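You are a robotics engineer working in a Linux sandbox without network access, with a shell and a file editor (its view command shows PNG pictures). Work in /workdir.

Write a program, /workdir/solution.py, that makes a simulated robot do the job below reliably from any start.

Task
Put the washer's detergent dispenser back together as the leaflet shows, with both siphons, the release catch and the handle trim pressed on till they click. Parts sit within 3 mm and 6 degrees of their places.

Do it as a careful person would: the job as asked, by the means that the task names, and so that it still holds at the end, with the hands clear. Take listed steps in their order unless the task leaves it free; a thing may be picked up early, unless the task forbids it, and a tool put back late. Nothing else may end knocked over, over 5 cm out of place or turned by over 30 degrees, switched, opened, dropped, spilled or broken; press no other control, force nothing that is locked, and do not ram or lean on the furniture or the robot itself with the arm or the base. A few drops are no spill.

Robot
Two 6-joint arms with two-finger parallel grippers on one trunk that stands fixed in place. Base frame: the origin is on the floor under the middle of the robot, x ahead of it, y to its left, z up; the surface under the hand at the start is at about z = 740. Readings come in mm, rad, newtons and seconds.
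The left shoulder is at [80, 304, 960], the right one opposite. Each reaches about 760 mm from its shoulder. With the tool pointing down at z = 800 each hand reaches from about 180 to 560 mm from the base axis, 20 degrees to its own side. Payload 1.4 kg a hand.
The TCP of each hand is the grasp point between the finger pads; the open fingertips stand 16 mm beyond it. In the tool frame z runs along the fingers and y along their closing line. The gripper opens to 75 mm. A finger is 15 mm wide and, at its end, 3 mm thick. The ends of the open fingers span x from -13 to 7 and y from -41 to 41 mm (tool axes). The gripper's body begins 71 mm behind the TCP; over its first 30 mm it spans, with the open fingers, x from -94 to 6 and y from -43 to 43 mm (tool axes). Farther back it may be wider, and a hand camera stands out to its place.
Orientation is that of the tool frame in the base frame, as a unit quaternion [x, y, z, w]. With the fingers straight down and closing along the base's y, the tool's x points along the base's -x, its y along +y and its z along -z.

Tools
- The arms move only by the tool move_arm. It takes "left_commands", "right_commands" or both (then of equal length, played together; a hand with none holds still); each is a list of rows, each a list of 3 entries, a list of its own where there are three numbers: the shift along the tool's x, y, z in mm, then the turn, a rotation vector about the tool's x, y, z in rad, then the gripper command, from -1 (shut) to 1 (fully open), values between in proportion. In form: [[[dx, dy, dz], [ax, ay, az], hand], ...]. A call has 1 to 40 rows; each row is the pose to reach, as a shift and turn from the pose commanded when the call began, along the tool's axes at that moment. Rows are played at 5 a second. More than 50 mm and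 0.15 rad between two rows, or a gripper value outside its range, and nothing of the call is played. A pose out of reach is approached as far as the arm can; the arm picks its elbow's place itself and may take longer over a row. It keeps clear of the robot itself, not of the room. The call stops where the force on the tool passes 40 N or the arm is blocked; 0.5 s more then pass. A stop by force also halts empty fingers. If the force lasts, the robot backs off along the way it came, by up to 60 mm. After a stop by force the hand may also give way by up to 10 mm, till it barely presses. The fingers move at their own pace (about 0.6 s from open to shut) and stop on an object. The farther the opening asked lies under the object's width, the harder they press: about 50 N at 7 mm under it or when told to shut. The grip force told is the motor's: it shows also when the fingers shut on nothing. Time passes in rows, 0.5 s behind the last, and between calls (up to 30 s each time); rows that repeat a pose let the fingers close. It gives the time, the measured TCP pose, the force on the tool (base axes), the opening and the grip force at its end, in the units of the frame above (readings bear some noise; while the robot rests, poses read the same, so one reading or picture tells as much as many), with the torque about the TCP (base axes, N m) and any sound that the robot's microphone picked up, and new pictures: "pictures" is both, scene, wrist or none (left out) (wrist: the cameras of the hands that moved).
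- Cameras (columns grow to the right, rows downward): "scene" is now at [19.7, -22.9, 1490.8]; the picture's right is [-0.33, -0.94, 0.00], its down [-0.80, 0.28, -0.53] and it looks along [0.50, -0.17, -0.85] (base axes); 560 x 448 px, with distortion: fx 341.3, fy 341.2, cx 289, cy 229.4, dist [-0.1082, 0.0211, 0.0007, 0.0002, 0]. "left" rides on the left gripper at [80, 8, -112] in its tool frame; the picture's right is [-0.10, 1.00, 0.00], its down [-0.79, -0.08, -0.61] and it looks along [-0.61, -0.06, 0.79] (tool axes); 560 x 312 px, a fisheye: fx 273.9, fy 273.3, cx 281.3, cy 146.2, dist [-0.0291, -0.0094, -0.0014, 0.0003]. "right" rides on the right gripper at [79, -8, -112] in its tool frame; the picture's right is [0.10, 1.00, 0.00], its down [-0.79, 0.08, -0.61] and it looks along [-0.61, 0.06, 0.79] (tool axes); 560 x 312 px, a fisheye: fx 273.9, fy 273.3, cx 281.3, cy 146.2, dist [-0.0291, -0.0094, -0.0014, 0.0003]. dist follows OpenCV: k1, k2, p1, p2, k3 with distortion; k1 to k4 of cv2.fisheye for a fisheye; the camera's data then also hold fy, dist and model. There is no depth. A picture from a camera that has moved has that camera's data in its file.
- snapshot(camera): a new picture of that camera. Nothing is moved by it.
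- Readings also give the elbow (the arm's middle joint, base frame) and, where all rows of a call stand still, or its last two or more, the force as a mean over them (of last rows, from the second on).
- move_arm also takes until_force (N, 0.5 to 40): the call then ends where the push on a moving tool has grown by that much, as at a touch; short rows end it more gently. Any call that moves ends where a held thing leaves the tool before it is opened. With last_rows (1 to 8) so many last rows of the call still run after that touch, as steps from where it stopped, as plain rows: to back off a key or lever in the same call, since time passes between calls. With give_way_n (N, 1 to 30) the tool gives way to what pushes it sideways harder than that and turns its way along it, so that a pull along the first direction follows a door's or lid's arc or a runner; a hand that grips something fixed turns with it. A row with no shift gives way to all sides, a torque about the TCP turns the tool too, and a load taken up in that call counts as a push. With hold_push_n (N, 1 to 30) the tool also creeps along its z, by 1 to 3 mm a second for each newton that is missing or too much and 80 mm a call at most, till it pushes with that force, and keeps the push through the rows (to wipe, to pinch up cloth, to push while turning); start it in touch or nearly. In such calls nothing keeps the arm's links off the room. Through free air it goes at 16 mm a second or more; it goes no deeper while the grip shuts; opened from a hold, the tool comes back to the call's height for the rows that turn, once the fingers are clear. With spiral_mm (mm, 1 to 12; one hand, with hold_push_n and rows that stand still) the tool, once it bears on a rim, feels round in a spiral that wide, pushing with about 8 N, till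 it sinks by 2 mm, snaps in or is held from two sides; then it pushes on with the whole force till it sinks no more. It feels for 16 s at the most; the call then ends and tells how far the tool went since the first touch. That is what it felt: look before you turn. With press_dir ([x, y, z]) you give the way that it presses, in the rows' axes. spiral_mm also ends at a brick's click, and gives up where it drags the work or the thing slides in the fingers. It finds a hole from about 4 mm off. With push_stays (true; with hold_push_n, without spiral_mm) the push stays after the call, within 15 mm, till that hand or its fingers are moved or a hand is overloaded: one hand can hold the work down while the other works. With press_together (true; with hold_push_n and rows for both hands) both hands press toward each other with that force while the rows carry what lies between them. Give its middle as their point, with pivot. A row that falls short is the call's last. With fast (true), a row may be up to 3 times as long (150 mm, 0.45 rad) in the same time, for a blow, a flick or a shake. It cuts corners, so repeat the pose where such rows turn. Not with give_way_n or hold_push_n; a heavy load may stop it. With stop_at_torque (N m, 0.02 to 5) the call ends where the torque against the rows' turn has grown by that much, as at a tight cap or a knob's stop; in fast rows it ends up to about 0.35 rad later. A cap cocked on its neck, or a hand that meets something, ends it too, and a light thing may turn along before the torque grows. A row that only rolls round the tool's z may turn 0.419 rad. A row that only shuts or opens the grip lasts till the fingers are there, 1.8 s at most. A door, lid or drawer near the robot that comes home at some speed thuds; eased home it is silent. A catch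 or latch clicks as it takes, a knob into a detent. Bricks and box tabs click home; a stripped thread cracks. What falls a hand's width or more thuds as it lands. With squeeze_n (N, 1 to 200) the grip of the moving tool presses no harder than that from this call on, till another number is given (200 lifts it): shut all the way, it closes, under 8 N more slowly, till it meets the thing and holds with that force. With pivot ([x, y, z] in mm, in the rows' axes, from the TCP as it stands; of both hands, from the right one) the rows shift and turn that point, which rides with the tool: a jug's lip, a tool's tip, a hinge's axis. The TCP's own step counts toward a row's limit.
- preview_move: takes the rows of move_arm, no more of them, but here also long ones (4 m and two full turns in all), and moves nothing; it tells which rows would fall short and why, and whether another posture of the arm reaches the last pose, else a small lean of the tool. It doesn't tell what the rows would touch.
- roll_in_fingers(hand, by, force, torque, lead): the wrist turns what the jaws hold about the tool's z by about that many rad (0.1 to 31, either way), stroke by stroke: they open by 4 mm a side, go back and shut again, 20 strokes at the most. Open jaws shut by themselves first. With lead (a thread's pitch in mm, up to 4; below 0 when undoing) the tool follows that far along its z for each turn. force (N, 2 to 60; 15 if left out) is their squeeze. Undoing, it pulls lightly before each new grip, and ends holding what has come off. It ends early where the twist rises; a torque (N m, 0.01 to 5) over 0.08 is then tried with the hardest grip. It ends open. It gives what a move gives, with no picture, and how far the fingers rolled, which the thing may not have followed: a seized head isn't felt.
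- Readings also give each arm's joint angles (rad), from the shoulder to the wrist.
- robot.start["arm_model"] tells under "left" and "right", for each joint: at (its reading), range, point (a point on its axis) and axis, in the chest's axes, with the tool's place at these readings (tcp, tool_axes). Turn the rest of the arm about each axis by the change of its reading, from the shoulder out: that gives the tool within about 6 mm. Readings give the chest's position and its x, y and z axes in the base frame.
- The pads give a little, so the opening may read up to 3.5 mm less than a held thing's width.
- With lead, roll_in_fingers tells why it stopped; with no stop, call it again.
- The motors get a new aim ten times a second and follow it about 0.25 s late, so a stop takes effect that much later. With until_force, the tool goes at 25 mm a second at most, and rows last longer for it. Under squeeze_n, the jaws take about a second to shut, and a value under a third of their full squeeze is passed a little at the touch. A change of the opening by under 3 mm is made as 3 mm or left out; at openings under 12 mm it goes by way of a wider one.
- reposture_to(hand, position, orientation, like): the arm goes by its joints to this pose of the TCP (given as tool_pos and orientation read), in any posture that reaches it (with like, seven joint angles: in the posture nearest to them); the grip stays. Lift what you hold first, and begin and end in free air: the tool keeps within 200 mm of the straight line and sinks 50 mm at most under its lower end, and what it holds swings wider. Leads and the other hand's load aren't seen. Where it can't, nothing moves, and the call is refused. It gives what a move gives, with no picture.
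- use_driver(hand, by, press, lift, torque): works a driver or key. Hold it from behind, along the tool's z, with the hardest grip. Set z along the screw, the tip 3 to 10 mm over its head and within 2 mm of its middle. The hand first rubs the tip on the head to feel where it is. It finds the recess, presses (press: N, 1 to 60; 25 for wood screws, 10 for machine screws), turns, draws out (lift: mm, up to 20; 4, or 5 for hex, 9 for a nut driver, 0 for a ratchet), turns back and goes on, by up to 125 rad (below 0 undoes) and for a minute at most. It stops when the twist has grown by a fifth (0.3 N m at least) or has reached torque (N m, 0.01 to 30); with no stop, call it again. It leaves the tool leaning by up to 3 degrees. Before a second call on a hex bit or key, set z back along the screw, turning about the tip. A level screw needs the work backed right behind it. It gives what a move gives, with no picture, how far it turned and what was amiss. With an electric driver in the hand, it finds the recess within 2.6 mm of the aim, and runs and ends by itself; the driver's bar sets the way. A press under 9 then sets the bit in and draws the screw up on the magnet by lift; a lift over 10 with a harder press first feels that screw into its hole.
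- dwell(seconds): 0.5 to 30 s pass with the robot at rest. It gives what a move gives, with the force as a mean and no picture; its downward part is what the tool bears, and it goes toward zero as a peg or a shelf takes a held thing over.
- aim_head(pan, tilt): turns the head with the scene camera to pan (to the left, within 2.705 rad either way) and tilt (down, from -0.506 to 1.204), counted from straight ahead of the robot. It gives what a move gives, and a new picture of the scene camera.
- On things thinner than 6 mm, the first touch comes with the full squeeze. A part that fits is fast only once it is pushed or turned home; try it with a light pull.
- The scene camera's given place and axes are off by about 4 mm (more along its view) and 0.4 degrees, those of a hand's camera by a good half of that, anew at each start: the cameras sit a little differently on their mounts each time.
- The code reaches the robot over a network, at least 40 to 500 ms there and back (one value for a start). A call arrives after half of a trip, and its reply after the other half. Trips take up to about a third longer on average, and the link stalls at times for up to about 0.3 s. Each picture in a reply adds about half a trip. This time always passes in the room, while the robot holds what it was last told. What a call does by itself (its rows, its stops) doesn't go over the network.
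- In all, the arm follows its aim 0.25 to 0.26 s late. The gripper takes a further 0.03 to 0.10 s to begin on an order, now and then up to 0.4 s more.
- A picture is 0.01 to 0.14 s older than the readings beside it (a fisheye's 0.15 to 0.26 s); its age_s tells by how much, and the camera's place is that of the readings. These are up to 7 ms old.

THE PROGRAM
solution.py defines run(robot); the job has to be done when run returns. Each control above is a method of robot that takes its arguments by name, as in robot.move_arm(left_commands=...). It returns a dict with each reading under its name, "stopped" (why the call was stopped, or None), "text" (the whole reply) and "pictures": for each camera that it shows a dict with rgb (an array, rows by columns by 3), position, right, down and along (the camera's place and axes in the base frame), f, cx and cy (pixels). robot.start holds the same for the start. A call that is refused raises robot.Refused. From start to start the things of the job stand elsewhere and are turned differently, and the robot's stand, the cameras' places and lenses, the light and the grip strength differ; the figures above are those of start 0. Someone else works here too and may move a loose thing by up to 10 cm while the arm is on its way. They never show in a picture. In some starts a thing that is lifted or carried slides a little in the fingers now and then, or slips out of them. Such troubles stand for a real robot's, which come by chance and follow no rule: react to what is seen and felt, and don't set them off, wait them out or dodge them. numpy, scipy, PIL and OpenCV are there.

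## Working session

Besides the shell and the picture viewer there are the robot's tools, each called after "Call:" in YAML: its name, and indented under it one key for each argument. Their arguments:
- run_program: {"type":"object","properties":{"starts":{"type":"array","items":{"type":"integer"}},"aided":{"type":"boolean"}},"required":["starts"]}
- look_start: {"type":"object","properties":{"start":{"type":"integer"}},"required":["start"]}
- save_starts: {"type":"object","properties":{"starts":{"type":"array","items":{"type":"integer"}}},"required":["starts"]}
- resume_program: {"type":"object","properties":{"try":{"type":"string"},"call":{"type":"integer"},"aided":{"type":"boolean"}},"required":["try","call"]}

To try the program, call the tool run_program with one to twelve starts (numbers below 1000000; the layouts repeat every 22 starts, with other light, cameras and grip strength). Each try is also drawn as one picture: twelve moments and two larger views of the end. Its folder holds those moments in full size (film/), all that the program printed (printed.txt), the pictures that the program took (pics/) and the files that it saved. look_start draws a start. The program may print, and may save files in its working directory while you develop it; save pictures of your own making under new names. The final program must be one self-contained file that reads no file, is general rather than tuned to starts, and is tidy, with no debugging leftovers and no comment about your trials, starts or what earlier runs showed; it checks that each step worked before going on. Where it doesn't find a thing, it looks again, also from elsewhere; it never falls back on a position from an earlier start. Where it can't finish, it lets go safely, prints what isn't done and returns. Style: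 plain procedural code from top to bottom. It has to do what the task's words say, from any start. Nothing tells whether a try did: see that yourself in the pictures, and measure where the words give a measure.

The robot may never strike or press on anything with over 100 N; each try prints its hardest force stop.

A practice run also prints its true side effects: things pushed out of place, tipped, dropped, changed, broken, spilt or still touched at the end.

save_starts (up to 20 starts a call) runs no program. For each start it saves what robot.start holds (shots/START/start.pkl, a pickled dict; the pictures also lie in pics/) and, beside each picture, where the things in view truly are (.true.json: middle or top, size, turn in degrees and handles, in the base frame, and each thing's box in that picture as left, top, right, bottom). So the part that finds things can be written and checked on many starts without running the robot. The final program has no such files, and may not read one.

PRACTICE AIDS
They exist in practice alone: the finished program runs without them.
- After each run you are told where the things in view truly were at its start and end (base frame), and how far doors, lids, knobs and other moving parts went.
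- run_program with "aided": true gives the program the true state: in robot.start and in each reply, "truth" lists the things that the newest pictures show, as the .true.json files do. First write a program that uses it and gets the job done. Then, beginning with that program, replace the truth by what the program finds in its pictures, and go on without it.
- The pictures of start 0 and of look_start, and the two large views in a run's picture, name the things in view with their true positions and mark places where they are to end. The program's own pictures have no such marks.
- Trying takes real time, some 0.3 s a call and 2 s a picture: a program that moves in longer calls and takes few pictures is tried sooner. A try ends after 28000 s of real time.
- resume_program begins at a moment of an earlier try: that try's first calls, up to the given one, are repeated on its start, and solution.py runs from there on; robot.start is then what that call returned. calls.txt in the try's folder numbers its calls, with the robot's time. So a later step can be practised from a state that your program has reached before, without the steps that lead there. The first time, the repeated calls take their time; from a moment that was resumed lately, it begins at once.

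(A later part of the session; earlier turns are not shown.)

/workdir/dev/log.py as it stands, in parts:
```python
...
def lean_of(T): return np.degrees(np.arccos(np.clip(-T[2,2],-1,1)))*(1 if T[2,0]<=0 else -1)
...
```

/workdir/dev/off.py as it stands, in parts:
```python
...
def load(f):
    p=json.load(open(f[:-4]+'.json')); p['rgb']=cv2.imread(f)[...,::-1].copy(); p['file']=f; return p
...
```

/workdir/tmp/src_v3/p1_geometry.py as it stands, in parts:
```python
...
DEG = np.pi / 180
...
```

```bash
cd /workdir; sed -n 1,270p src/p8*.py
```

```text
# ---------------------------------------------------------------- getting about

def bulk_of(hand):
    """Points all round the hand and what it holds, in the tool's frame."""
    state = hands[hand]
    load = [apply(state['held'], footprint(state['load']))] if state['load'] else []
    return np.concatenate([finger_points(max(state['opening'], state['width'])), BODY_POINTS] + load)


def raised(hand, T, lift):
    """A pose about that much higher, drawn in and leaned as far as the arm needs."""
    if lift <= 0:
        return T
    q = joints_for(hand, shifted(T, Z * lift))[0]
    q += max(0, 0.6 - q[2]) * np.array([0, -0.5, 1, -0.5, 0, 0])
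    return tool_for(hand, np.clip(q, JOINT_LOW + 0.08, JOINT_HIGH - 0.08))


def route(hand, start, end, lowest):
    """The lowest way between two poses that clears everything, and by how much it does."""
    points, load = bulk_of(hand), hands[hand]['load']
    top, best = obstacles(all_but(load, *(seated if load == 'dispenser' else ())))[1], (-np.inf, [])
    for level in np.arange(lowest, 220, 32):
        first, last = (raised(hand, T, TABLE_Z + level - apply(true_pose_at(hand, T), points)[:, 2].min()) for T in (start, end))
        across = arc(hand, first, last)
        clear = headroom(apply(np.array([true_pose_at(hand, T) for T in across]), points), top).min()
        if clear > best[0]:
            best = clear, (arc(hand, start, first) if first is not start else []) + across + (arc(hand, last, end) if last is not end else [])
        if clear > 25:
            break
    return best


def park_pose(hand):
    return pose((190, 440 * SIDE[hand], 1000), DOWN)


def has_lost(hand):
    """Whether the thing that the hand took up has left its fingers."""
    state = hands[hand]
    return bool(state['load']) and state['width'] < max(1.0, state['gripped'] - 4)


def go_to(robot, hand, end, pictures='none'):
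    """Takes the hand through the free air to a pose as its motors read it, higher up if it is held up on the way."""
    state = hands[hand]
    for lowest in (35, 130):
        start = state['aim']
        clear, path = route(hand, start, end, lowest)
        for swing in (0, -0.5, 0.5) if clear < 15 else ():
            via = turned(pose(arm_base(hand) + (270, 0, 0), DOWN), Z * swing, arm_base(hand))
            there, back = route(hand, start, via, lowest), route(hand, via, end, lowest)
            if min(there[0], back[0]) > clear + 5:
                clear, path = min(there[0], back[0]), there[1] + back[1]
        LOG('tight route', clear) if clear < 15 else None  # DEV
        reply = play(robot, hand, path + [end] * 2, pictures)
        if not state['short'] or has_lost(hand) or np.linalg.norm((state['read'] - end)[:3, 3]) < 25:
            break
    return reply


def park(robot, hand):
    if np.linalg.norm((hands[hand]['aim'] - park_pose(hand))[:3, 3]) > 15:
        go_to(robot, hand, park_pose(hand))


def travel(robot, hand, target):
    """Takes the tool to a true pose in free air, with the other arm out of the way; gives the view from there."""
    park(robot, OTHER[hand])
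    return hand_view(robot, hand, go_to(robot, hand, shifted(reading_for(hand, target), Z * 4), 'wrist'))


def step_to(robot, hand, target, pace=10.0):
    return hand_view(robot, hand, slide(robot, hand, target, pace, 'wrist'))


def come_again(robot, hand, end):
    """Backs off and comes down to a commanded pose always the same way, so that the joints' friction cancels out."""
    aim = hands[hand]['aim']
    aside = unit(np.cross(Z, end[:3, 3] - arm_base(hand)))
    clear = shifted(aim, Z * max(0, end[2, 3] + 3 - aim[2, 3]))
    top, halfway = shifted(end, Z * 13 - 3 * aside * np.sign(aside @ places['dispenser'][:3, 1])), shifted(end, Z * 6)
    path = line(aim, clear, 10) + line(clear, top, 10) + [top] + line(top, halfway, 4) + line(halfway, end, 4) + [end]
    return hand_view(robot, hand, play(robot, hand, path, 'wrist'))


# ---------------------------------------------------------------- looking closely

def viewpoints(hand, target, distance, unseen=()):
    """Tool poses from which the hand's camera has a point in sight, with their lines of sight and a cost."""
    camera = hands[hand]['camera']
    ray = camera[:3, :3] @ (0, -np.sin(12 * DEG), np.cos(12 * DEG))
    swing = turn(Z * np.arctan2(*(target - arm_base(hand))[1::-1]))
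    R = np.array([swing @ turn(-Y * lean * DEG) @ turn(X * side * DEG) @ DOWN @ turn(Z * roll * DEG)
                  for lean in (-15, 0, 15, 30, 45) for side in (-20, 0, 20) for roll in (-90, -45, 0, 45, 90)])
    far = np.repeat(distance + np.array([0, 40, 90, 150, 230]), len(R))
    R = np.tile(R, (5, 1, 1))
    sight = R @ ray
    T = pose(target - sight * far[:, None] - R @ camera[:3, 3], R)
    clear = headroom(apply(T, np.concatenate([finger_points(75), BODY_POINTS])), obstacles(places)[1]) > 28
    hidden = headroom(target - sight[:, None] * np.arange(10, 160, 4)[:, None], obstacles(all_but(*unseen))[0]) < 5
    cost = arm_cost(hand, T, 0) + far / 150 + 2 * hidden + 1.5 * (1 + sight[:, 2])
    usable = clear & np.isfinite(cost)
    return T[usable], sight[usable], cost[usable]


def look_from(robot, hand, T):
    hands[hand]['opening'] = 75.0
    view = travel(robot, hand, T)
    see_landmarks(view)
    return view


def calibrate(robot, hand):
    """Looks at the dispenser and the slotted rest from several postures to learn the errors of the arm's joints."""
    visited = []
    while hands[hand]['looks'] < 5 and len(visited) < 7:
        name = 'rest' if len(visited) in (2, 3) and 'rest' in places else 'dispenser'
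        poses, _, cost = viewpoints(hand, middle_of(name), 220, [name, *PARTS])
        if not len(poses):
            visited.append(np.full(6, 9.0))
            continue
        joints = joints_for(hand, poses)[0]
        novelty = np.min([np.linalg.norm((joints - q) * (2, 2, 1, 1, 1.5, 0.7), axis=1) for q in visited], 0) if visited else 0
        k = np.argmin(cost - 1.5 * np.minimum(novelty, 1.3))
        visited.append(joints[k])
        view = look_from(robot, hand, poses[k])
        LOG('calib', hand, name, hands[hand]['looks'], places[name][:3, 3], hands[hand]['drift'][:6] / DEG, hands[hand]['drift'][6:])  # DEV
        SHOW(view, 'calib')  # DEV


def mouth_shows(view, name):
    """Whether the end of a siphon that faces the camera is the hollow one; gives that and the end's height in the siphon."""
    T = inv(view['pose']) @ places[name]
    end = 35.0 * (inv(T)[2, 3] > 17.5)
    spots = [(r * np.cos(a), r * np.sin(a), end) for a in np.arange(16) * np.pi / 8 for r in (1, 2.5, 3.5, 4.5, 5.2)]
    dark, middling, bright = np.percentile(sample(view['colour'].sum(2), project(view, apply(T, spots))), (8, 50, 92))
    LOG('mouth', name, end, '%.2f' % ((bright - dark) / middling))  # DEV
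    return bright - dark > 0.6 * middling, end


def is_over_dispenser(name):
    x, y, _ = apply(inv(places['dispenser']), middle_of(name)) if name in PARTS and 'dispenser' in places else np.full(3, np.inf)
    return abs(x) < 78 and -112 < y < 95


def recognise(view, name):
    """Finds a loose thing near its known place, however it lies; gives how well it fits and its pose."""
    if is_over_dispenser(name):
        fit = see(view, name, 10, (-8, 0, 8), 3)
        if fit > 0.62:
            return fit, places[name]
    fit, T = locate(view, name, [middle_of(name)], 25, [places[name][2, :3]])
    if fit < 0.85:
        spots = [middle_of(name)] + [spot for spot in likely_spots(view, name)[:3] if np.linalg.norm(spot - middle_of(name)) < 160]
        other = locate(view, name, spots[:1 if fit > 0.7 else 4], 30, RESTS[name])
        fit, T = other if other[0] > fit + 0.08 else (fit, T)
    return fit, T


def inspect(robot, name, rounds=3):
    """Has a close look at how a loose thing lies; gives whether it was there."""
    hand = min(hands, key=lambda hand: np.linalg.norm(middle_of(name) - arm_base(hand)))
    calibrate(robot, hand)
    poses, sight, cost = viewpoints(hand, middle_of(name), 150 if SHAPE[name]['size'].max() < 150 else 215, [name])
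    along = np.abs(sight @ places[name][:3, 2 if name in SIPHONS else 1])
    if name in SIPHONS or name in PLATES:
        cost += 6 * np.clip(0.6 - along, 0, 1)
    for _ in range(min(2, len(poses))):
        k = cost.argmin()
        cost += 2 * (sight @ sight[k] > 0.85)
        view, before = look_from(robot, hand, poses[k]), places[name]
        fit, T = recognise(view, name)
        LOG('inspect', name, hand, '%.2f' % fit, apply(T, SHAPE[name]['middle']), T[2, :3])  # DEV
        if fit < 0.62:
            SHOW(view, 'unseen')  # DEV
            continue
        place(name, T)
        SHOW(view, 'inspect')  # DEV
        if name == 'dispenser':
            see(view, name, 8, (0,), 2)
        if is_over_dispenser(name):
            return True
        if name in SIPHONS:
            hollow, end = mouth_shows(view, name)
            if hollow != (end == 0):
                place(name, T @ pose((0, 0, 35), turn(X * np.pi)))
        settle(name)
        moved = np.linalg.norm(middle_of(name) - apply(before, SHAPE[name]['middle']))
        if rounds > 1 and (moved > 35 or abs(T[:3, 2] @ before[:3, 2]) < 0.87):
            return inspect(robot, name, rounds - 1)
        for other in all_but(name, 'leaflet', 'dispenser', 'rest', *seated):
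            if np.linalg.norm(middle_of(other) - middle_of(name)) < 60 + SHAPE[other]['size'].max() / 2:
                see(view, other, 14, (-5, 0, 5), 2, 0.7)
                settle(other)
        return True
    return False


def survey(robot, names):
    """Looks over the table for things, with the head's camera first and then with those of the hands."""
    for hand in hands:
        park(robot, hand)
    for name in names + list(seated) * ('dispenser' in names):
        places.pop(name, None)
    for pan in (0, 0.45, -0.45):
        if any(name not in places for name in names):
            view = make_view(robot.aim_head(pan=pan, tilt=0.98)['pictures']['scene'])
            see_table(view)
            see_room(view, [name for name in names if name not in places])
            SHOW(view, 'survey')  # DEV
    for x, y in ((330, -200), (560, -200), (450, -480), (330, 200), (560, 200), (450, 450)):
        hand, missing = 'left' if y > 0 else 'right', [name for name in names if name not in places and name != 'leaflet']
        poses, _, cost = viewpoints(hand, np.array((x, y, TABLE_Z)), 300) if missing and not hands[hand]['load'] else ((), (), ())
        if len(poses):
            view = look_from(robot, hand, poses[cost.argmin()])
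            see_room(view, missing)
            SHOW(view, 'sweep')  # DEV


def find(robot, name):
    """Finds out how a loose thing lies now; gives whether it was found."""
    if name in places and inspect(robot, name):
        return True
    survey(robot, [name])
    return name in places and inspect(robot, name)


# ---------------------------------------------------------------- handling

def pick(robot, move):
    """Takes a thing up as planned, steering by the hand's camera; gives whether it is in the hand."""
    hand, name = move['hand'], move['name']
    state, anchor = hands[hand], places[name]
    calibrate(robot, hand)
    state['opening'], back = move['opening'], unit(Z - (anchor @ move['pick'])[:3, 2])
    view = travel(robot, hand, shifted(anchor @ move['pick'], back * 45))
    see_landmarks(view)
    for k in range(5):
        last = places[name]
        place(name, anchor)
        fit = see(view, name, 12 if k == 0 else 8, (-6, 0, 6) if k == 0 else (0,), 1, 0.4)
        if fit <= 0.4:
            place(name, last)
        target = places[name] @ move['pick']
        LOG('  pick %.2f' % fit, fmt(inv(tool(hand)) @ target), 'anchor', (places[name] - anchor)[:3, 3])  # DEV
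        SHOW(view, 'pick')  # DEV
        if fit < (0.45, 0.2, 0, 0, 0)[k]:
            slide(robot, hand, shifted(tool(hand), Z * 30))
            return False
        off = (target - tool(hand))[:3, 3]
        if k == 4 or (k > 1 and np.linalg.norm(off[:2]) < 1.8 and abs(off[2]) < 1.2):
            break
        view = step_to(robot, hand, shifted(target, back * 18 * (k == 0))) if k < 2 else come_again(robot, hand, lag(hand) @ target)
    set_jaws(robot, hand, 0)
    seen = inv(tool(hand)) @ places[name]
    axes = turn(aligning((seen @ move['held'])[:3, 1], Y)) @ seen[:3, :3]
    grip = pose(apply(seen, move['point']) * (1, 0, 1) - axes @ move['point'], axes)
    state.update(load=name, grip=grip, held=grip, gripped=state['width'], origin=places[name])
    LOG('  shut', state['width'], fmt(grip @ move['held']))  # DEV
    landmarks.pop('rest' if name in PLATES else name, None)
    if abs(state['width'] - move['width']) < 3.5 and not has_lost(hand):
        view = step_to(robot, hand, shifted(tool(hand), Z * (PARTS[name][1] + 15 if is_over_dispenser(name) else 40)))
        if not has_lost(hand):
            fit = see_load(view)
            LOG('  lifted %.2f' % fit, state['width'], fmt(state['held'] @ move['held']))  # DEV
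            SHOW(view, 'lifted')  # DEV
            return True
        place(name, state['origin'])
    let_go(robot, hand, move['opening'] - state['width'])
```

```bash
cd /workdir; sed -n 271,503p src/p8*.py; cat dev/log.py dev/build.sh dev/view.py dev/sum.py
```

```text
    return False


def let_go(robot, hand, gap):
    """Opens the fingers by a gap and draws the hand straight up; gives the view from there."""
    state = hands[hand]
    set_jaws(robot, hand, min(state['width'] + gap + 1.5, 75))
    state['load'] = None
    return step_to(robot, hand, shifted(tool(hand), Z * 45))


def put_down(robot, hand, goal, gap):
    """Stands the held thing on the table at a pose."""
    state = hands[hand]
    name = state['load']
    if not has_lost(hand):
        view = travel(robot, hand, shifted(goal, Z * 30) @ inv(state['held']))
    if not has_lost(hand):
        fit = see_load(view)
        LOG('  over spot %.2f' % fit, state['width'], fmt(state['held'] @ inv(state['grip'])))  # DEV
        SHOW(view, 'over')  # DEV
        slide(robot, hand, shifted(goal, Z * 16) @ inv(state['held']))
        slide(robot, hand, shifted(goal, Z * 4) @ inv(state['held']), 4)
        touch_down(robot, hand, 6)
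        LOG('  down', fmt(inv(goal) @ tool(hand) @ state['held']))  # DEV
        place(name, tool(hand) @ state['held'])
        lower(robot, hand, -4)
    LOG('LOST', name, state['width']) if has_lost(hand) else None  # DEV
    view = let_go(robot, hand, gap)
    SHOW(view, 'put')  # DEV
    settle(name)


# ---------------------------------------------------------------- fitting

OFFSET_STEP = 0.25
OFFSETS = (np.moveaxis(np.indices((73, 73)), 0, -1) - 36) * OFFSET_STEP


def off_seat(hand, seat):
    """How far the held part is from its seat, along the dispenser's axes."""
    return (inv(places['dispenser']) @ tool(hand) @ hands[hand]['held'] - seat)[:3, 3]


def tool_over(hand, seat, offset):
    return places['dispenser'] @ shifted(seat, offset) @ inv(hands[hand]['held'])


def finger_room(hand, seat):
    """How far the fingers stay above everything when the part is home as it sits in the hand now."""
    state, T = hands[hand], tool_over(hand, seat, (0, 0, 0))
    clear = headroom(apply(T, finger_points(state['width'] + 3)), heights(all_but(state['load'])))
    LOG('    finger room', clear, arm_cost(hand, T, 0)) if clear < 0 else None  # DEV
    return clear if np.isfinite(arm_cost(hand, T, 0)) else -np.inf


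def see_dispenser(view, reach):
    """Measures the dispenser, and by its panel once that is on, as the trim goes there; gives whether it is in its place."""
    fit = see(view, 'dispenser', reach, (-3, 0, 3) if reach > 4 else (0,), 2)
    if fit <= 0.5 and reach < 14:
        fit = see(view, 'dispenser', 14, (-4, 0, 4), 2)
    if 'front panel' in seated and see(view, 'front panel', 6, (0,), 1, 0.65) > 0.65:
        place('dispenser', places['front panel'] @ inv(seated['front panel']))
        fit += 0.3
    view['fit'] = fit  # DEV
    return fit > 0.5


def see_both(view, seat, reach=4.0):
    """Measures the held part and the dispenser; gives whether both are still there."""
    hand = view['hand']
    if has_lost(hand):
        return False
    found = see_dispenser(view, reach)
    fit = see_load(view, off_seat(hand, seat)[2] > PARTS[hands[hand]['load']][1] - 4)
    LOG('  ins %.2f %.2f' % (view['fit'], fit), off_seat(hand, seat), to_step(inv(places['dispenser'] @ seat) @ tool(hand) @ hands[hand]['held'])[3:] / DEG, 'hand', hands[hand]['width'], fmt(hands[hand]['held'] @ inv(hands[hand]['grip'])))  # DEV
    SHOW(view, 'ins')  # DEV
    return found


def likeliest_spot(landings, sunk, error, sight, play):
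    """Where the guide most likely is, given where the part came down so far and where it sank.

    Pictures err mostly along the line of sight, so an error in the guide's height also tells of one sideways.
    """
    away = OFFSETS - 0.7 * np.clip(error, -4, 4) * sight[:2] / max(sight[2], 60)
    along, across = away @ unit(sight[:2]), away @ unit(np.cross(Z, sight)[:2])
    odds = sum(share / (a * b) * np.exp(-0.5 * ((along / a) ** 2 + (across / b) ** 2)) for share, a, b in ((0.8, 1.9, 1.0), (0.2, 3.5, 2.5)))
    for landing, sank in zip(landings, sunk):
        slips_in = 0.01 + 0.92 / (1 + np.exp(5 * (np.linalg.norm((OFFSETS - landing[:2]) / play, axis=-1) - 1)))
        odds = odds * (slips_in if sank else 1 - slips_in)
    odds = cv2.GaussianBlur(odds, (0, 0), sigmaX=0.7 * play[1] / OFFSET_STEP, sigmaY=0.7 * play[0] / OFFSET_STEP)
    return OFFSETS[np.unravel_index(odds.argmax(), odds.shape)]


def seek(robot, hand, seat, view):
    """Taps the part lightly on its guide, spot by spot, till it sinks onto it; gives whether it did."""
    state = hands[hand]
    _, entry, play = PARTS[state['load']]
    landings, spot, level, tries, drop = [], np.zeros(2), entry - 2.0, 0, 0.55 * min(entry, 8)
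    while len(landings) < 30:
        if not see_both(view, seat) or finger_room(hand, seat) < -3 - 0.3 * entry:
            break
        hover, trim, tries = off_seat(hand, seat), lag(hand), tries + 1
        if tries > 3 or (np.linalg.norm(hover[:2] - spot) < 0.3 + 0.4 * tries + 0.6 * bool(landings) and hover[2] < max(level, entry) + 8):
            lower(robot, hand, hover[2] - level + 5)
            if level - 5.5 < off_seat(hand, seat)[2] < level - 1 + 3 * (not landings):
                lower(robot, hand, 4)
            landed = off_seat(hand, seat)
            LOG('  tap', spot, landed, 'level %.1f' % level)  # DEV
            if landed[2] < level - drop:
                return True
            landings.append((hover + landed) / 2 * (1, 1, 0) + Z * landed[2])
            tops = np.array(landings)[:, 2]
            top = np.median(tops[tops > tops.max() - 2.5])
            sight = (inv(places['dispenser']) @ view['pose'])[:3, 3] - seat[:3, 3] - Z * entry
            level, tries = max(top, entry - 2 - len(landings)), 0
            spot = likeliest_spot(landings, tops < level - drop, (top - entry) * (top > entry - 3.5), sight, play)
        view = come_again(robot, hand, trim @ tool_over(hand, seat, (*spot, max(level, entry) + 5)))
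    return False


def press(robot, hand, most, travel_left):
    """Presses straight down, harder and harder and with a little sway, till it clicks or gives way; then eases off."""
    state = hands[hand]
    start, first, aside = state['aim'], state['read'][:3, 3], np.zeros(3)
    for k, newtons in enumerate(np.arange(5, most + 6, 2.5)):
        if heard['click']:
            break
        sway = 1.5 * np.array([np.cos(2.4 * k), np.sin(2.4 * k), 0])
        felt = bear(robot, hand, aside + sway - Z * newtons)
        aside += 0.5 * (felt + sway) * (1, 1, 0)
        moved = state['read'][:3, 3] - first
        LOG('  press %.0f' % newtons, felt, moved, heard['click'])  # DEV
        if state['short'] or felt[2] > most or -moved[2] > travel_left + 0.25 * newtons or np.linalg.norm(moved[:2]) > 8:
            break
    if not state['short']:
        eased = shifted(start, state['read'][:3, 3] - first)
        play(robot, hand, line(state['aim'], eased, 8) + [eased] * 2)


def insert(robot, hand, seat):
    """Brings the held part down its guide in the dispenser; gives whether it got there."""
    name, entry = hands[hand]['load'], PARTS[hands[hand]['load']][1]
    standoff = -Y * 6 * (name == 'front panel')
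    for attempt in range(2):
        view = travel(robot, hand, tool_over(hand, seat, standoff + Z * (entry + 25)))
        see_landmarks(view)
        if see_both(view, seat, 14):
            break
        if has_lost(hand) or attempt:
            return False
        survey(robot, ['dispenser'])
        if 'dispenser' not in places or finger_room(hand, seat) == -np.inf:
            return False
    landmarks.pop('dispenser', None)
    heard['click'] = False
    if seek(robot, hand, seat, step_to(robot, hand, tool_over(hand, seat, standoff + Z * (entry + 5)))):
        slide(robot, hand, shifted(tool(hand), -places['dispenser'][:3, 2] * off_seat(hand, seat)[2]), 4)
        touch_down(robot, hand, 4)
        if off_seat(hand, seat)[2] > 4.5 and finger_room(hand, seat) > 0:
            press(robot, hand, 8, off_seat(hand, seat)[2])
            touch_down(robot, hand, 3)
        see_both(hand_view(robot, hand, {}), seat)
        off = off_seat(hand, seat)
        if not has_lost(hand) and off[2] < max(5, 0.5 * entry) and np.linalg.norm(off[:2]) < 6:
            if name in CLICKING and finger_room(hand, seat) > -1:
                press(robot, hand, 28, 3)
            lower(robot, hand, -5)
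            return True
    slide(robot, hand, shifted(tool(hand), Z * max(10, entry + 20 - off_seat(hand, seat)[2])), 6)
    return False


def press_on_top(robot, hand, name, seat):
    """Presses a part that sits on its guide home with the shut fingertips."""
    set_jaws(robot, hand, 0)
    axes, view = tool(hand)[:3, :3], hand_view(robot, hand, {})
    for height in (20, 8, 8):
        see_dispenser(view, 6)
        target = pose(apply(places['dispenser'] @ seat, Z * (SHAPE[name]['size'][2] + height)) - axes @ (1, 0, 16), axes)
        view = come_again(robot, hand, lag(hand) @ target)
    SHOW(view, 'top')  # DEV
    touch_down(robot, hand, 6)
    press(robot, hand, 33, 3)
    lower(robot, hand, -5)
    return step_to(robot, hand, shifted(tool(hand), Z * 50))


def see_on_seat(view, name, seat):
    """Looks for a part on its seat, then above it and askew; gives how well it fits and whether it is home."""
    home = places['dispenser'] @ seat
    set_screens(view, name)
    frame = pose(apply(home, SHAPE[name]['middle']))
    T, fit, _ = best_fit(view, name, [home], frame, 5, (1.7, 1.7, 1), (0.4, 0.4, 5))
    for lift in np.arange(3, PARTS[name][1] + 4, 6) if fit < 0.75 else ():
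        other, better, _ = best_fit(view, name, [shifted(home, Z * lift)], frame, 8, (3, 3, 3), (4, 4, 6))
        if better > max(fit + 0.2, 0.6):
            T, fit = other, better - 0.1
    place(name, T)
    off = to_step(inv(home) @ T)
    LOG('  home? %s %.2f' % (name, fit), fmt(to_pose(off)))  # DEV
    SHOW(view, 'home')  # DEV
    return fit, np.linalg.norm(off[:2]) < 5.5 and off[2] < 3.5 and np.linalg.norm(off[3:]) < 6 * DEG


def sits_home(robot, hand, view, name, seat):
    """Whether the part is seen on its seat, in this view or else in others; its place is noted as it is seen."""
    poses, sight, cost = viewpoints(hand, apply(places['dispenser'] @ seat, SHAPE[name]['middle']), 170, [name, 'dispenser'])
    for attempt in range(3):
        fit, home = see_on_seat(view, name, seat) if see_dispenser(view, 8) else (0, False)
        if (home and fit > 0.55 - 0.1 * attempt) or (attempt and fit > 0.6) or attempt == 2 or not len(poses):
            return home and fit > 0.3
        k = cost.argmin()
        cost += 2 * (sight @ sight[k] > 0.85)
        view = look_from(robot, hand, poses[k])


def make_fast(robot, hand, seat, gap):
    """Lets go of the part in its guide and sees to it that it is home; gives whether it is."""
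    name = hands[hand]['load']
    place(name, places['dispenser'] @ seat)
    view = let_go(robot, hand, gap)
    if name not in CLICKING:
        return sits_home(robot, hand, view, name, seat)
    for _ in range(2):
        if not heard['click']:
            view = press_on_top(robot, hand, name, seat)
    if see_dispenser(view, 8):
        see_on_seat(view, name, seat)
    return heard['click']


import pickle,time
np.set_printoptions(precision=1,suppress=True,linewidth=170)
def LOG(*a): print(*a,flush=True)
def fmt(T): e=to_step(T); return '%s%s'%(e[:3].round(1),(e[3:]/DEG).round(1))
def lean_of(T): return np.degrees(np.arccos(np.clip(-T[2,2],-1,1)))*(1 if T[2,0]<=0 else -1)
def describe(m):
    if m is None: return 'NO MOVE'
    n=m['name']; a=places[n]@m['pick']; g=(places['dispenser']@m['goal'] if m['home'] else m['goal']); b=g@m['held']
    return '%s w%d+%d lean %d->%d skew %d roll %d->%d m %.2f %.2f to %s up %s yaw %d gap %d'%(m['hand'],m['width'],m['opening']-m['width'],lean_of(a),lean_of(b),np.degrees(np.linalg.norm(to_step(inv(m['pick'])@m['held'])[3:])),
        joints_for(m['hand'],a)[0][5]/DEG,joints_for(m['hand'],b)[0][5]/DEG,joints_for(m['hand'],a)[1],joints_for(m['hand'],b)[1],'SEAT' if m['home'] else g[:2,3].round(),g[2,:3].round(),np.degrees(np.arctan2(g[1,1],g[0,1])),m['gap'])
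SHOTS=[]; TRUTH=[]; NOW=[0]
def SAID(hand,r):
    keep=[l for l in r['text'].split('\n') if l and not l.startswith(('left_','right_','chest','head pan','time:','left joints','right joints','Picture','picture'))]
    t=' | '.join(keep).replace('the force on the tool changed by as much as was asked; the commanded pose now lies on the row\'s line, as far along as the tool got','touch')
    if r['stopped'] or 'click' in t or 'heard' in t or 'reach' in t: print('   >>',t[:260],np.array(r[hand+'_force']),'t=%.0f'%r['time'],flush=True)
    NOW[0]=r['time']
    with open('calls.pkl','ab') as f: pickle.dump(dict(hand=hand,time=r['time'],aim=globals().get('SENT'),read=hands[hand]['read'],force=r[hand+'_force'],torque=r[hand+'_ft_torque'],width=hands[hand]['width'],load=hands[hand]['load']),f)
    if r.get('truth'): TRUTH[:]=r['truth']
def SHOW(view,tag):
    import zlib,copy
    d={k:v for k,v in view.items() if k not in('maps','log','colour','screens','gripper')}
    d.update(tag=tag,places=places,truth=TRUTH,hands=hands,seated=seated,landmarks=landmarks,doubt=doubt,time=NOW[0],room=zlib.compress(pickle.dumps(room),1),move=globals().get('MOVE'))
    with open('views.pkl','ab') as f: pickle.dump(d,f)
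    print('#%d'%len(SHOTS),end=' '); SHOTS.append(tag)
def restore(robot):
    import zlib,base64
    d=pickle.loads(zlib.decompress(base64.b64decode(STATE)))
    places.update(d['places']); seated.update(d['seated'])
    for h in hands: hands[h].update(d['hands'][h])
    landmarks.update(d['landmarks']); doubt[:]=d['doubt']; room.update(pickle.loads(zlib.decompress(d['room'])))
    note(robot.start); return d.get('move')
#!/bin/bash
# dev build (with logging); "final" strips the DEV lines
cd /workdir
if [ "$1" = final ]; then cat src/p*.py | grep -v '# DEV$' > solution.py; else cat src/p*.py dev/log.py "$@" > solution.py; fi
python -c "import ast;ast.parse(open('solution.py').read())"; python -m pyflakes solution.py 2>/dev/null | head; wc -l solution.py
"""view.py RUN size cols idx[:name[+name]][r]...   r = raw (no overlay); name 'full' = whole picture"""
exec(open('/workdir/dev/off.py').read())
def views(run):
    out=[]; f=open(glob.glob('/workdir/runs/%s*/views.pkl'%run)[0],'rb')
    while True:
        try: out.append(pickle.load(f))
        except EOFError: return out
def revive(d):
    v=make_view(d); v['pose']=d['pose']; places.clear(); places.update(d['places']); seated.clear(); seated.update(d['seated'])
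    for h in hands: hands[h].update(d['hands'][h])
    if 'hand' in d: v['gripper']=gripper_screens(hands[d['hand']]['camera'],hands[d['hand']]['width'])
    return v
def named(k): return [n for n in SHAPE if k in n][0]
def show(v,names,size,label,raw=False,full=False,pad=14):
    px=[]
    for n in names:
        set_screens(v,n); px.append(outline(v,n,inv(v['pose'])@places[n])[1:4:2])
    c=project(v,apply(inv(v['pose'])@places[names[0]],SHAPE[names[0]]['corners'])); W=np.array(v['rgb'].shape[1::-1])
    lo=np.clip(c.min(0)-pad,0,W-20).astype(int); hi=np.clip(c.max(0)+pad,lo+20,W).astype(int)
    if full: lo,hi=np.array([0,0]),W
    sc=min(size/(hi-lo).max(),7)
    im=(255*(v['rgb'][lo[1]:hi[1],lo[0]:hi[0],::-1]/255.)**.65).astype(np.uint8); im=cv2.resize(im,None,fx=sc,fy=sc,interpolation=cv2.INTER_CUBIC)
    for p,b in px*(not raw):
        for u,k in zip(((p-lo+.5)*sc-.5).round().astype(int),b):
            if 0<=u[0]<im.shape[1] and 0<=u[1]<im.shape[0]: im[u[1],u[0]]=(0,255,255) if k else (255,255,0)
    if v['model']=='fisheye': im=im[::-1,::-1].copy()
    cv2.putText(im,label,(2,12),0,.45,(0,255,255),1); return im
if __name__=='__main__':
    V=views(sys.argv[1]); ims=[]
    for a in sys.argv[4:]:
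        idx,spec=a.split(':'); raw=spec.endswith('!'); spec=spec.rstrip('!'); full=spec.endswith('*'); pad=45 if spec.endswith('%') else 14; spec=spec.rstrip('*%')
        for i in idx.split(','):
            v=revive(V[int(i)]); ims.append(show(v,[named(k) for k in spec.split('+')],int(sys.argv[2]),'%s %s'%(i,v['tag']),raw,full,pad))
    cv2.imwrite('/workdir/tmp/v.png',tile(ims,int(sys.argv[3])))
"""sum.py RUN : one line per start"""
import sys,glob,re
for d in sorted(glob.glob('/workdir/runs/%s_*'%sys.argv[1]),key=lambda d:int(d.split('start')[-1])):
    s=int(d.split('start')[-1]); out=[]; taps=0; top=0; F=0
    for l in open(d+'/printed.txt',errors='replace'):
        l=re.sub(r'^(#\d+ )+','',l).strip()
        if l.startswith('tap'): taps+=1
        if l.startswith('press'):
            m=re.search(r'\[(.*?)\]',l); F=float(m.group(1).split()[2])
        if l.startswith('SEATED'): out.append('%s:%d%s'%(l.split()[1][:2]+l.split()[2][0],taps,'@%.0f'%F if 'True' in l else '')); taps=0; F=0
        elif l.startswith('PUT BACK'): out.append('BACK(%d)'%taps); taps=0
        elif l.startswith('LOST'): out.append('LOST')
        elif 'NO MOVE' in l: out.append('NOMOVE')
        elif l.startswith('slid?'):
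            a=l.split()
            if float(a[2])>max(float(a[1])+.2,.7): out.append('slid')
        elif l.startswith('>>') and 'stopped' in l: out.append('STOP' if 'blocked' not in l else 'blk')
        elif l.startswith('>>') and 'reach' in l: out.append('rch')
        elif l.startswith('>>') and 'heard' in l and 'snap' not in l: out.append(l.split('heard:')[1].split()[0])
        elif l.startswith('tight'): out.append('tight')
        elif l.startswith(('Not fitted','The disp','Traceback','t=')): out.append(l[:28])
    print(s,'L%d'%(s%22),*out)
```

```bash
cd /workdir; python dev/sum.py 027; grep -n -B12 -A3 "pop" runs/027_*211/printed.txt | cut -c1-220 | head -70
```

```text
198 L0 slid slid bls:1@16 grs:1@18 soc:1 rec:1@17 NOMOVE Not fitted: gel flap, bleach t=653
199 L1 bls:1@22 pop grs:1@20 soc:6 rec:4@13 gef:1 blb:1 slid frp:1 hat:1@16 The dispenser is together. t=1080
200 L2 bls:1@19 grs:1@11 soc:2 rec:5@16 gef:1 blb:1 frp:1 NOMOVE Not fitted: handle trim t=824
202 L4 bls:1@15 grs:1@13 soc:1 rec:1@16 gef:1 blb:1 frp:1 slid slid hat:10@17 The dispenser is together. t=1008
203 L5 slid slid slid BACK(3) slid slid slid BACK(5) bls:1@23 grs:2@15 soc:1 rec:3@18 gef:1 blb:1 Not fitted: front panel, han t=1527
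204 L6 bls:1@13 grs:1@18 soc:6 rec:1@16 gef:1 blb:1 STOP LOST frp:1 hat:2@18 The dispenser is together. t=1037
206 L8 slid bls:1@15 grs:1@15 soc:1 rec:2@17 gef:1 blb:1 frp:1 hat:4@10 The dispenser is together. t=914
211 L13 pop bls:1@21 pop grs:1@16 soc:1 rec:2@18 gef:1 blb:1 frp:1 hat:1@16 BACK(8) gef:1 blb:1 Not fitted: front panel t=1500
212 L14
213 L15 bls:1@17 STOP BACK(0) LOST pop grs:1@19 slid slid soc:3 NOMOVE Not fitted: release catch, g t=640
215 L17 bls:1@12 grs:1@17 soc:1 rec:1@16 gef:1 NOMOVE blb:1 frp:1 slid hat:11@21 The dispenser is together. t=1281
216 L18 bls:1@14 grs:1@20 soc:1 rec:6@15 NOMOVE Not fitted: gel flap, bleach t=707
86-#55   ins 0.99 0.83 [ 0.5 -0.7 33.1] [0.1 0.2 0. ] hand 16.6 [-0.1  0.1 -0.7][-0.  0. -0.]
87-#56   tap [0. 0.] [-0.6 -0.3 15.9] level 25.5
88-  ins 0.97 0.56 [-1.2  0.3  2.5] [-0.2 -0.1  0. ] hand 16.6 [-0.2  0.  -0.7][ 0.  -0.1 -0. ]
89-#57   press 5 [-1.4  0.2  4.9] [ 0.4 -0.9 -0.2] False
90-  press 8 [ 0.2 -0.4  6.1] [-2.2  1.9 -1.1] False
91-  press 10 [-0.7 -0.2  9.1] [-2.8 -0.3 -2. ] False
92-  press 12 [ 0.6 -0.6 10.7] [-2.3  1.5 -2.7] False
93-  press 15 [ 2.9  1.7 12.9] [-4.5  0.8 -3.8] False
94-  press 18 [-0.8  0.1 15.3] [-1.7 -1.1 -4.4] False
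95-  press 20 [-0.3  0.1 18. ] [-3.4  1.1 -5.5] False
96-   >> heard: snap [ 2.5  1.8 20.7] t=469
97-  press 22 [ 2.5  1.8 20.7] [-6.3 -1.1 -8. ] True
98:   >> heard: pop [-2.  -1.4  4.9] t=472
99-  home? blue siphon 0.84 [1.4 0.1 0.1][-0. -0. -0.]
100-#58 SEATED blue siphon clicked True t=478
101-inspect green siphon right 0.92 [ 447.8 -262.5  749.1] [1. 0. 0.]
--
127-#75     slid? 0.69 0.74 [-1.5 -0.2 -1. ][ 0.3  6.6 -0.1]
128-  ins 0.98 0.69 [ 1.3  0.5 31.8] [-0. -0. -0.] hand 16.9 [0.1 0.1 0.1][ 0.  0. -0.]
129-#76   tap [0. 0.] [-0.5 -0.5 17. ] level 25.5
130-  ins 0.98 0.46 [-1.3  0.1  2. ] [-0.1  0.3 -0. ] hand 16.7 [-0.   0.1 -0.2][-0. -0.  0.]
131-#77   press 5 [-0.8  0.7  4.7] [ 0.6 -0.9  0.1] False
132-  press 8 [ 1.  -0.2  6.3] [-1.7  1.6 -0.8] False
133-  press 10 [-0.1  0.8  9.5] [-1.5 -1.  -1.7] False
134-  press 12 [-0.9 -0.4  8.1] [-1.6  0.6 -2.2] False
135-  press 15 [ 2.8  2.  12.5] [-5.   0.8 -3.5] False
136-  press 18 [ 0.5  1.5 14.9] [-2.3 -0.1 -3.6] False
137-   >> heard: snap [ 1.6 -0.5 16.1] t=583
138-  press 20 [ 1.6 -0.5 16.1] [-3.7  1.2 -4.6] True
139:   >> heard: pop [-2.9 -1.9  4.8] t=586
140-  home? green siphon 0.86 [-0.7  0.2  0.2][ 0. -0. -0.]
141-#78 SEATED green siphon clicked True t=591
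142-inspect softener cover right 0.97 [ 631.4 -361.3  751.6] [0. 0. 1.]
```

```bash
cd /workdir; ls runs/027_*211; cat dev/off.py; cat dev/ed.py dev/resume.py; cat tmp/t3.py; cat runs/027_*211/calls.txt | sed -n 60,80p | cut -c1-260
```

```text
calls.pkl
calls.txt
film
film.png
pics
printed.txt
solution.py
views.pkl
import glob,json,pickle,time,sys
for _f in sorted(glob.glob('/workdir/src/p*.py')): exec(compile(open(_f).read(),_f,'exec'))
exec(open('/workdir/dev/log.py').read())
np.set_printoptions(precision=2,suppress=True,linewidth=170)
def load(f):
    p=json.load(open(f[:-4]+'.json')); p['rgb']=cv2.imread(f)[...,::-1].copy(); p['file']=f; return p
def tile(ims,cols):
    H=max(i.shape[0] for i in ims); W=max(i.shape[1] for i in ims)
    ims=[np.pad(i,((0,H-i.shape[0]),(0,W-i.shape[1]),(0,0))) for i in ims]
    while len(ims)%cols: ims.append(np.zeros_like(ims[0]))
    return np.vstack([np.hstack(ims[i:i+cols]) for i in range(0,len(ims),cols)])
def overlay(view,items,size=330,label='',full=False):
    px=[outline(view,n,T)[1:4:2] for n,T in items]; allp=np.vstack([p[0] for p in px]+[np.zeros((0,2))])
    if len(allp)==0 or full: allp=np.array([[0,0],view['rgb'].shape[1::-1]])
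    lo=np.maximum(allp.min(0)-12,0).astype(int); hi=np.minimum(allp.max(0)+12,view['rgb'].shape[1::-1]).astype(int)
    sc=min(size/(hi-lo).max(),6)
    im=(255*(view['rgb'][lo[1]:hi[1],lo[0]:hi[0],::-1]/255.)**.7).astype(np.uint8)
    im=cv2.resize(im,None,fx=sc,fy=sc,interpolation=cv2.INTER_CUBIC)
    for p,b in px:
        for u,k in zip(((p-lo+.5)*sc-.5).round().astype(int),b):
            if 0<=u[0]<im.shape[1] and 0<=u[1]<im.shape[0]: im[u[1],u[0]]=(0,255,255) if k else (255,255,0)
    if view['model']=='fisheye': im=im[::-1,::-1].copy()
    cv2.putText(im,label,(2,11),0,.38,(0,255,255),1); return im
def ortho(p,Tc,o,a,b,ra,rb,sc=5,grid=10,gamma=.7):
    A=np.arange(ra[0],ra[1],1/sc); B=np.arange(rb[1],rb[0],-1/sc)
    P=np.array(o,float)+A[None,:,None]*np.array(a,float)+B[:,None,None]*np.array(b,float)
    uv=project(p,apply(Tc,P)).astype(np.float32)
    im=cv2.remap(p['rgb'][...,::-1].copy(),uv,None,cv2.INTER_CUBIC); im=(255*(im/255.)**gamma).astype(np.uint8)
    for x in np.arange(np.ceil(ra[0]/grid)*grid,ra[1],grid):
        U=int(round((x-ra[0])*sc)); cv2.putText(im,'%d'%x,(U-8,10),0,.35,(0,255,255),1)
        for y in np.arange(np.ceil(rb[0]/grid)*grid,rb[1],grid):
            V=int(round((rb[1]-y)*sc)); cv2.circle(im,(U,V),1,(0,255,255),-1); cv2.putText(im,'%d'%y,(0,V+4),0,.35,(0,255,255),1)
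    return im
def true_pose(t):
    n=t['name'].replace('detergent ',''); R=turn(Z*t['yaw']*DEG)
    return pose(np.array(t['centre'])-R@SHAPE[n]['middle'],R)
def sub(f,a,b,n=1):
    f=glob.glob('/workdir/src/%s*'%f)[0]; s=open(f).read(); assert s.count(a)>=1,(f,a); open(f,'w').write(s.replace(a,b) if n==0 else s.replace(a,b,n))
def between(f,a,b,new):
    f=glob.glob('/workdir/src/%s*'%f)[0]; s=open(f).read(); i=s.index(a); j=s.index(b,i) if b else len(s); open(f,'w').write(s[:i]+new+s[j:])
import glob
"""resume.py RUN VIEW script.py : builds solution.py with the state of that view; prints the call to resume from"""
import os,zlib,base64,sys
A=sys.argv; __name__='x'; exec(open('/workdir/dev/view.py').read())
d=views(A[1])[int(A[2])]; st={k:d[k] for k in('places','seated','hands','landmarks','doubt','room','move') if k in d}
open('/workdir/tmp/state.py','w').write('STATE=%r\n'%base64.b64encode(zlib.compress(pickle.dumps(st))))
os.system('/workdir/dev/build.sh tmp/state.py '+A[3])
run=glob.glob('/workdir/runs/%s*'%A[1])[0]
if 'time' in d: print(run,min(((abs(float(l.split()[1])-d['time']),l.strip()) for l in open(run+'/calls.txt') if l[0].isdigit())))
import sys; A=sys.argv; __name__='x'; exec(open('/workdir/dev/view.py').read())
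TN={'dispenser':'detergent dispenser','rest':'slotted rest'}
for run in A[1:]:
  V=views(run); print('==',run); last=None
  for i,d in enumerate(V):
    if 'hand' not in d: continue
    v=revive(d); h=v['hand']; n=hands[h]['load']
    if not n: last=None; continue
    tr={t['name']:t for t in d['truth']}
    if TN.get(n,n) not in tr: continue
    e=middle_of(n)-tr[TN.get(n,n)]['centre']
    if v['tag']=='lifted': print('\n%d %s w%.1f'%(i,n[:9],hands[h]['width']),e.round(),end=''); k=0; continue
    k+=1
    if v['tag']=='over': print(' over w%.1f'%hands[h]['width'],e.round(),end='')
    if v['tag']=='ins' and k in(1,2,3) and TN['dispenser'] in tr: print(' rel w%.1f'%hands[h]['width'],(places['dispenser'][:3,:3].T@(e-(middle_of('dispenser')-tr[TN['dispenser']]['centre']))).round(),end='')
  print()
60 307.2 s move_arm
61 309.2 s move_arm
62 314.1 s move_arm
63 315.7 s move_arm
64 317.6 s move_arm
65 319.2 s move_arm
66 320.9 s move_arm
67 323.1 s move_arm
68 325.1 s move_arm
69 332.5 s move_arm
70 338.4 s move_arm
71 373.1 s move_arm
72 380.4 s move_arm
73 382.2 s move_arm
74 384.1 s move_arm
75 386.9 s move_arm
76 389.7 s move_arm
77 392.2 s move_arm
78 394.0 s move_arm
79 400.9 s move_arm
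80 402.4 s move_arm
```

```bash
cd /workdir; cat > tmp/q1.py <<'E'
import sys,re; A=sys.argv; __name__='x'; exec(open('/workdir/dev/view.py').read())
for d in sorted(glob.glob('/workdir/runs/027_*')):
    C=[]; f=open(d+'/calls.pkl','rb') if glob.glob(d+'/calls.pkl') else None
    while f:
        try: C.append(pickle.load(f))
        except EOFError: break
    txt=open(d+'/printed.txt').read()
    pops=[int(x) for x in re.findall(r'heard: pop.*t=(\d+)',txt)]
    for t in [int(x) for x in re.findall(r'heard: snap.*t=(\d+)',txt)]:
        i=int(np.argmin([abs(c['time']-t) for c in C])); c=C[i]; e=C[i+1]
        j=i
        while abs(C[j]['aim'][2,3]-C[j]['read'][2,3])>0 and j>0 and C[j]['force'][2]>5.5: j-=1
        rot=Rotation.from_matrix(c['read'][:3,:3]@C[j]['read'][:3,:3].T).as_rotvec()/DEG
        rot2=Rotation.from_matrix(e['read'][:3,:3]@C[j]['read'][:3,:3].T).as_rotvec()/DEG
        print(d[-3:],c['load'][:6],c['hand'][0],'POP' if any(abs(p-e['time'])<1 for p in pops) else '   ','F',np.round(c['force']),'T',np.round(c['torque'],2),'rot',rot.round(1),'| F',np.round(e['force']),'T',np.round(e['torque'],2),rot2.round(1),(e['read']-C[j]['read'])[:3,3].round(1),'lean %.0f'%lean_of(c['read']))
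E
python tmp/q1.py | grep -v "handle\|releas"
```

```text
198 blue s r     F [ 1. -0. 16.] T [0.11 0.32 0.08] rot [ 1.  -3.6  0.2] | F [-3. -1.  3.] T [ 0.02 -0.3  -0.01] [ 0.3 -1.1  0.1] [1.9 2.1 0.7] lean 17
198 green  r     F [ 3. -1. 18.] T [0.   0.22 0.01] rot [ 0.8 -1.1  0.5] | F [-4. -2.  4.] T [ 0.07 -0.08  0.04] [ 0.7 -1.2 -0.3] [-0.3  0.8 -1. ] lean 14
199 blue s l     F [-0. -1. 22.] T [0.31 0.43 0.03] rot [ 0.6 -6.9  1.6] | F [-3.  2.  6.] T [ 0.18 -0.52  0.06] [-0.1 -3.1  0.5] [10.5 -0.3  0.3] lean 9
199 green  l POP F [-1. -1. 20.] T [ 0.57 -0.04  0.15] rot [-1.5 -4.4  0.7] | F [-3.  1.  5.] T [ 0.16 -0.24  0.08] [-1.3 -2.  -0.1] [ 4.6 -4.1 -1.4] lean 16
200 blue s r     F [ 4. -1. 19.] T [0.45 0.98 0.1 ] rot [ 2.9 -2.7  1.6] | F [-4. -2.  6.] T [ 0.59 -0.27  0.18] [ 1.  -0.4  0.5] [-2.4  0.4 -0.9] lean 8Traceback (most recent call last):
  File "/workdir/tmp/q1.py", line 15, in <module>
    print(d[-3:],c['load'][:6],c['hand'][0],'POP' if any(abs(p-e['time'])<1 for p in pops) else '   ','F',np.round(c['force']),'T',np.round(c['torque'],2),'rot',rot.round(1),'| F',np.round(e['force']),'T',np.round(e['torque'],2),rot2.round(1),(e['read']-C[j]['read'])[:3,3].round(1),'lean %.0f'%lean_of(c['read']))
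                 ~~~~~~~~~^^^^
TypeError: 'NoneType' object is not subscriptable
```

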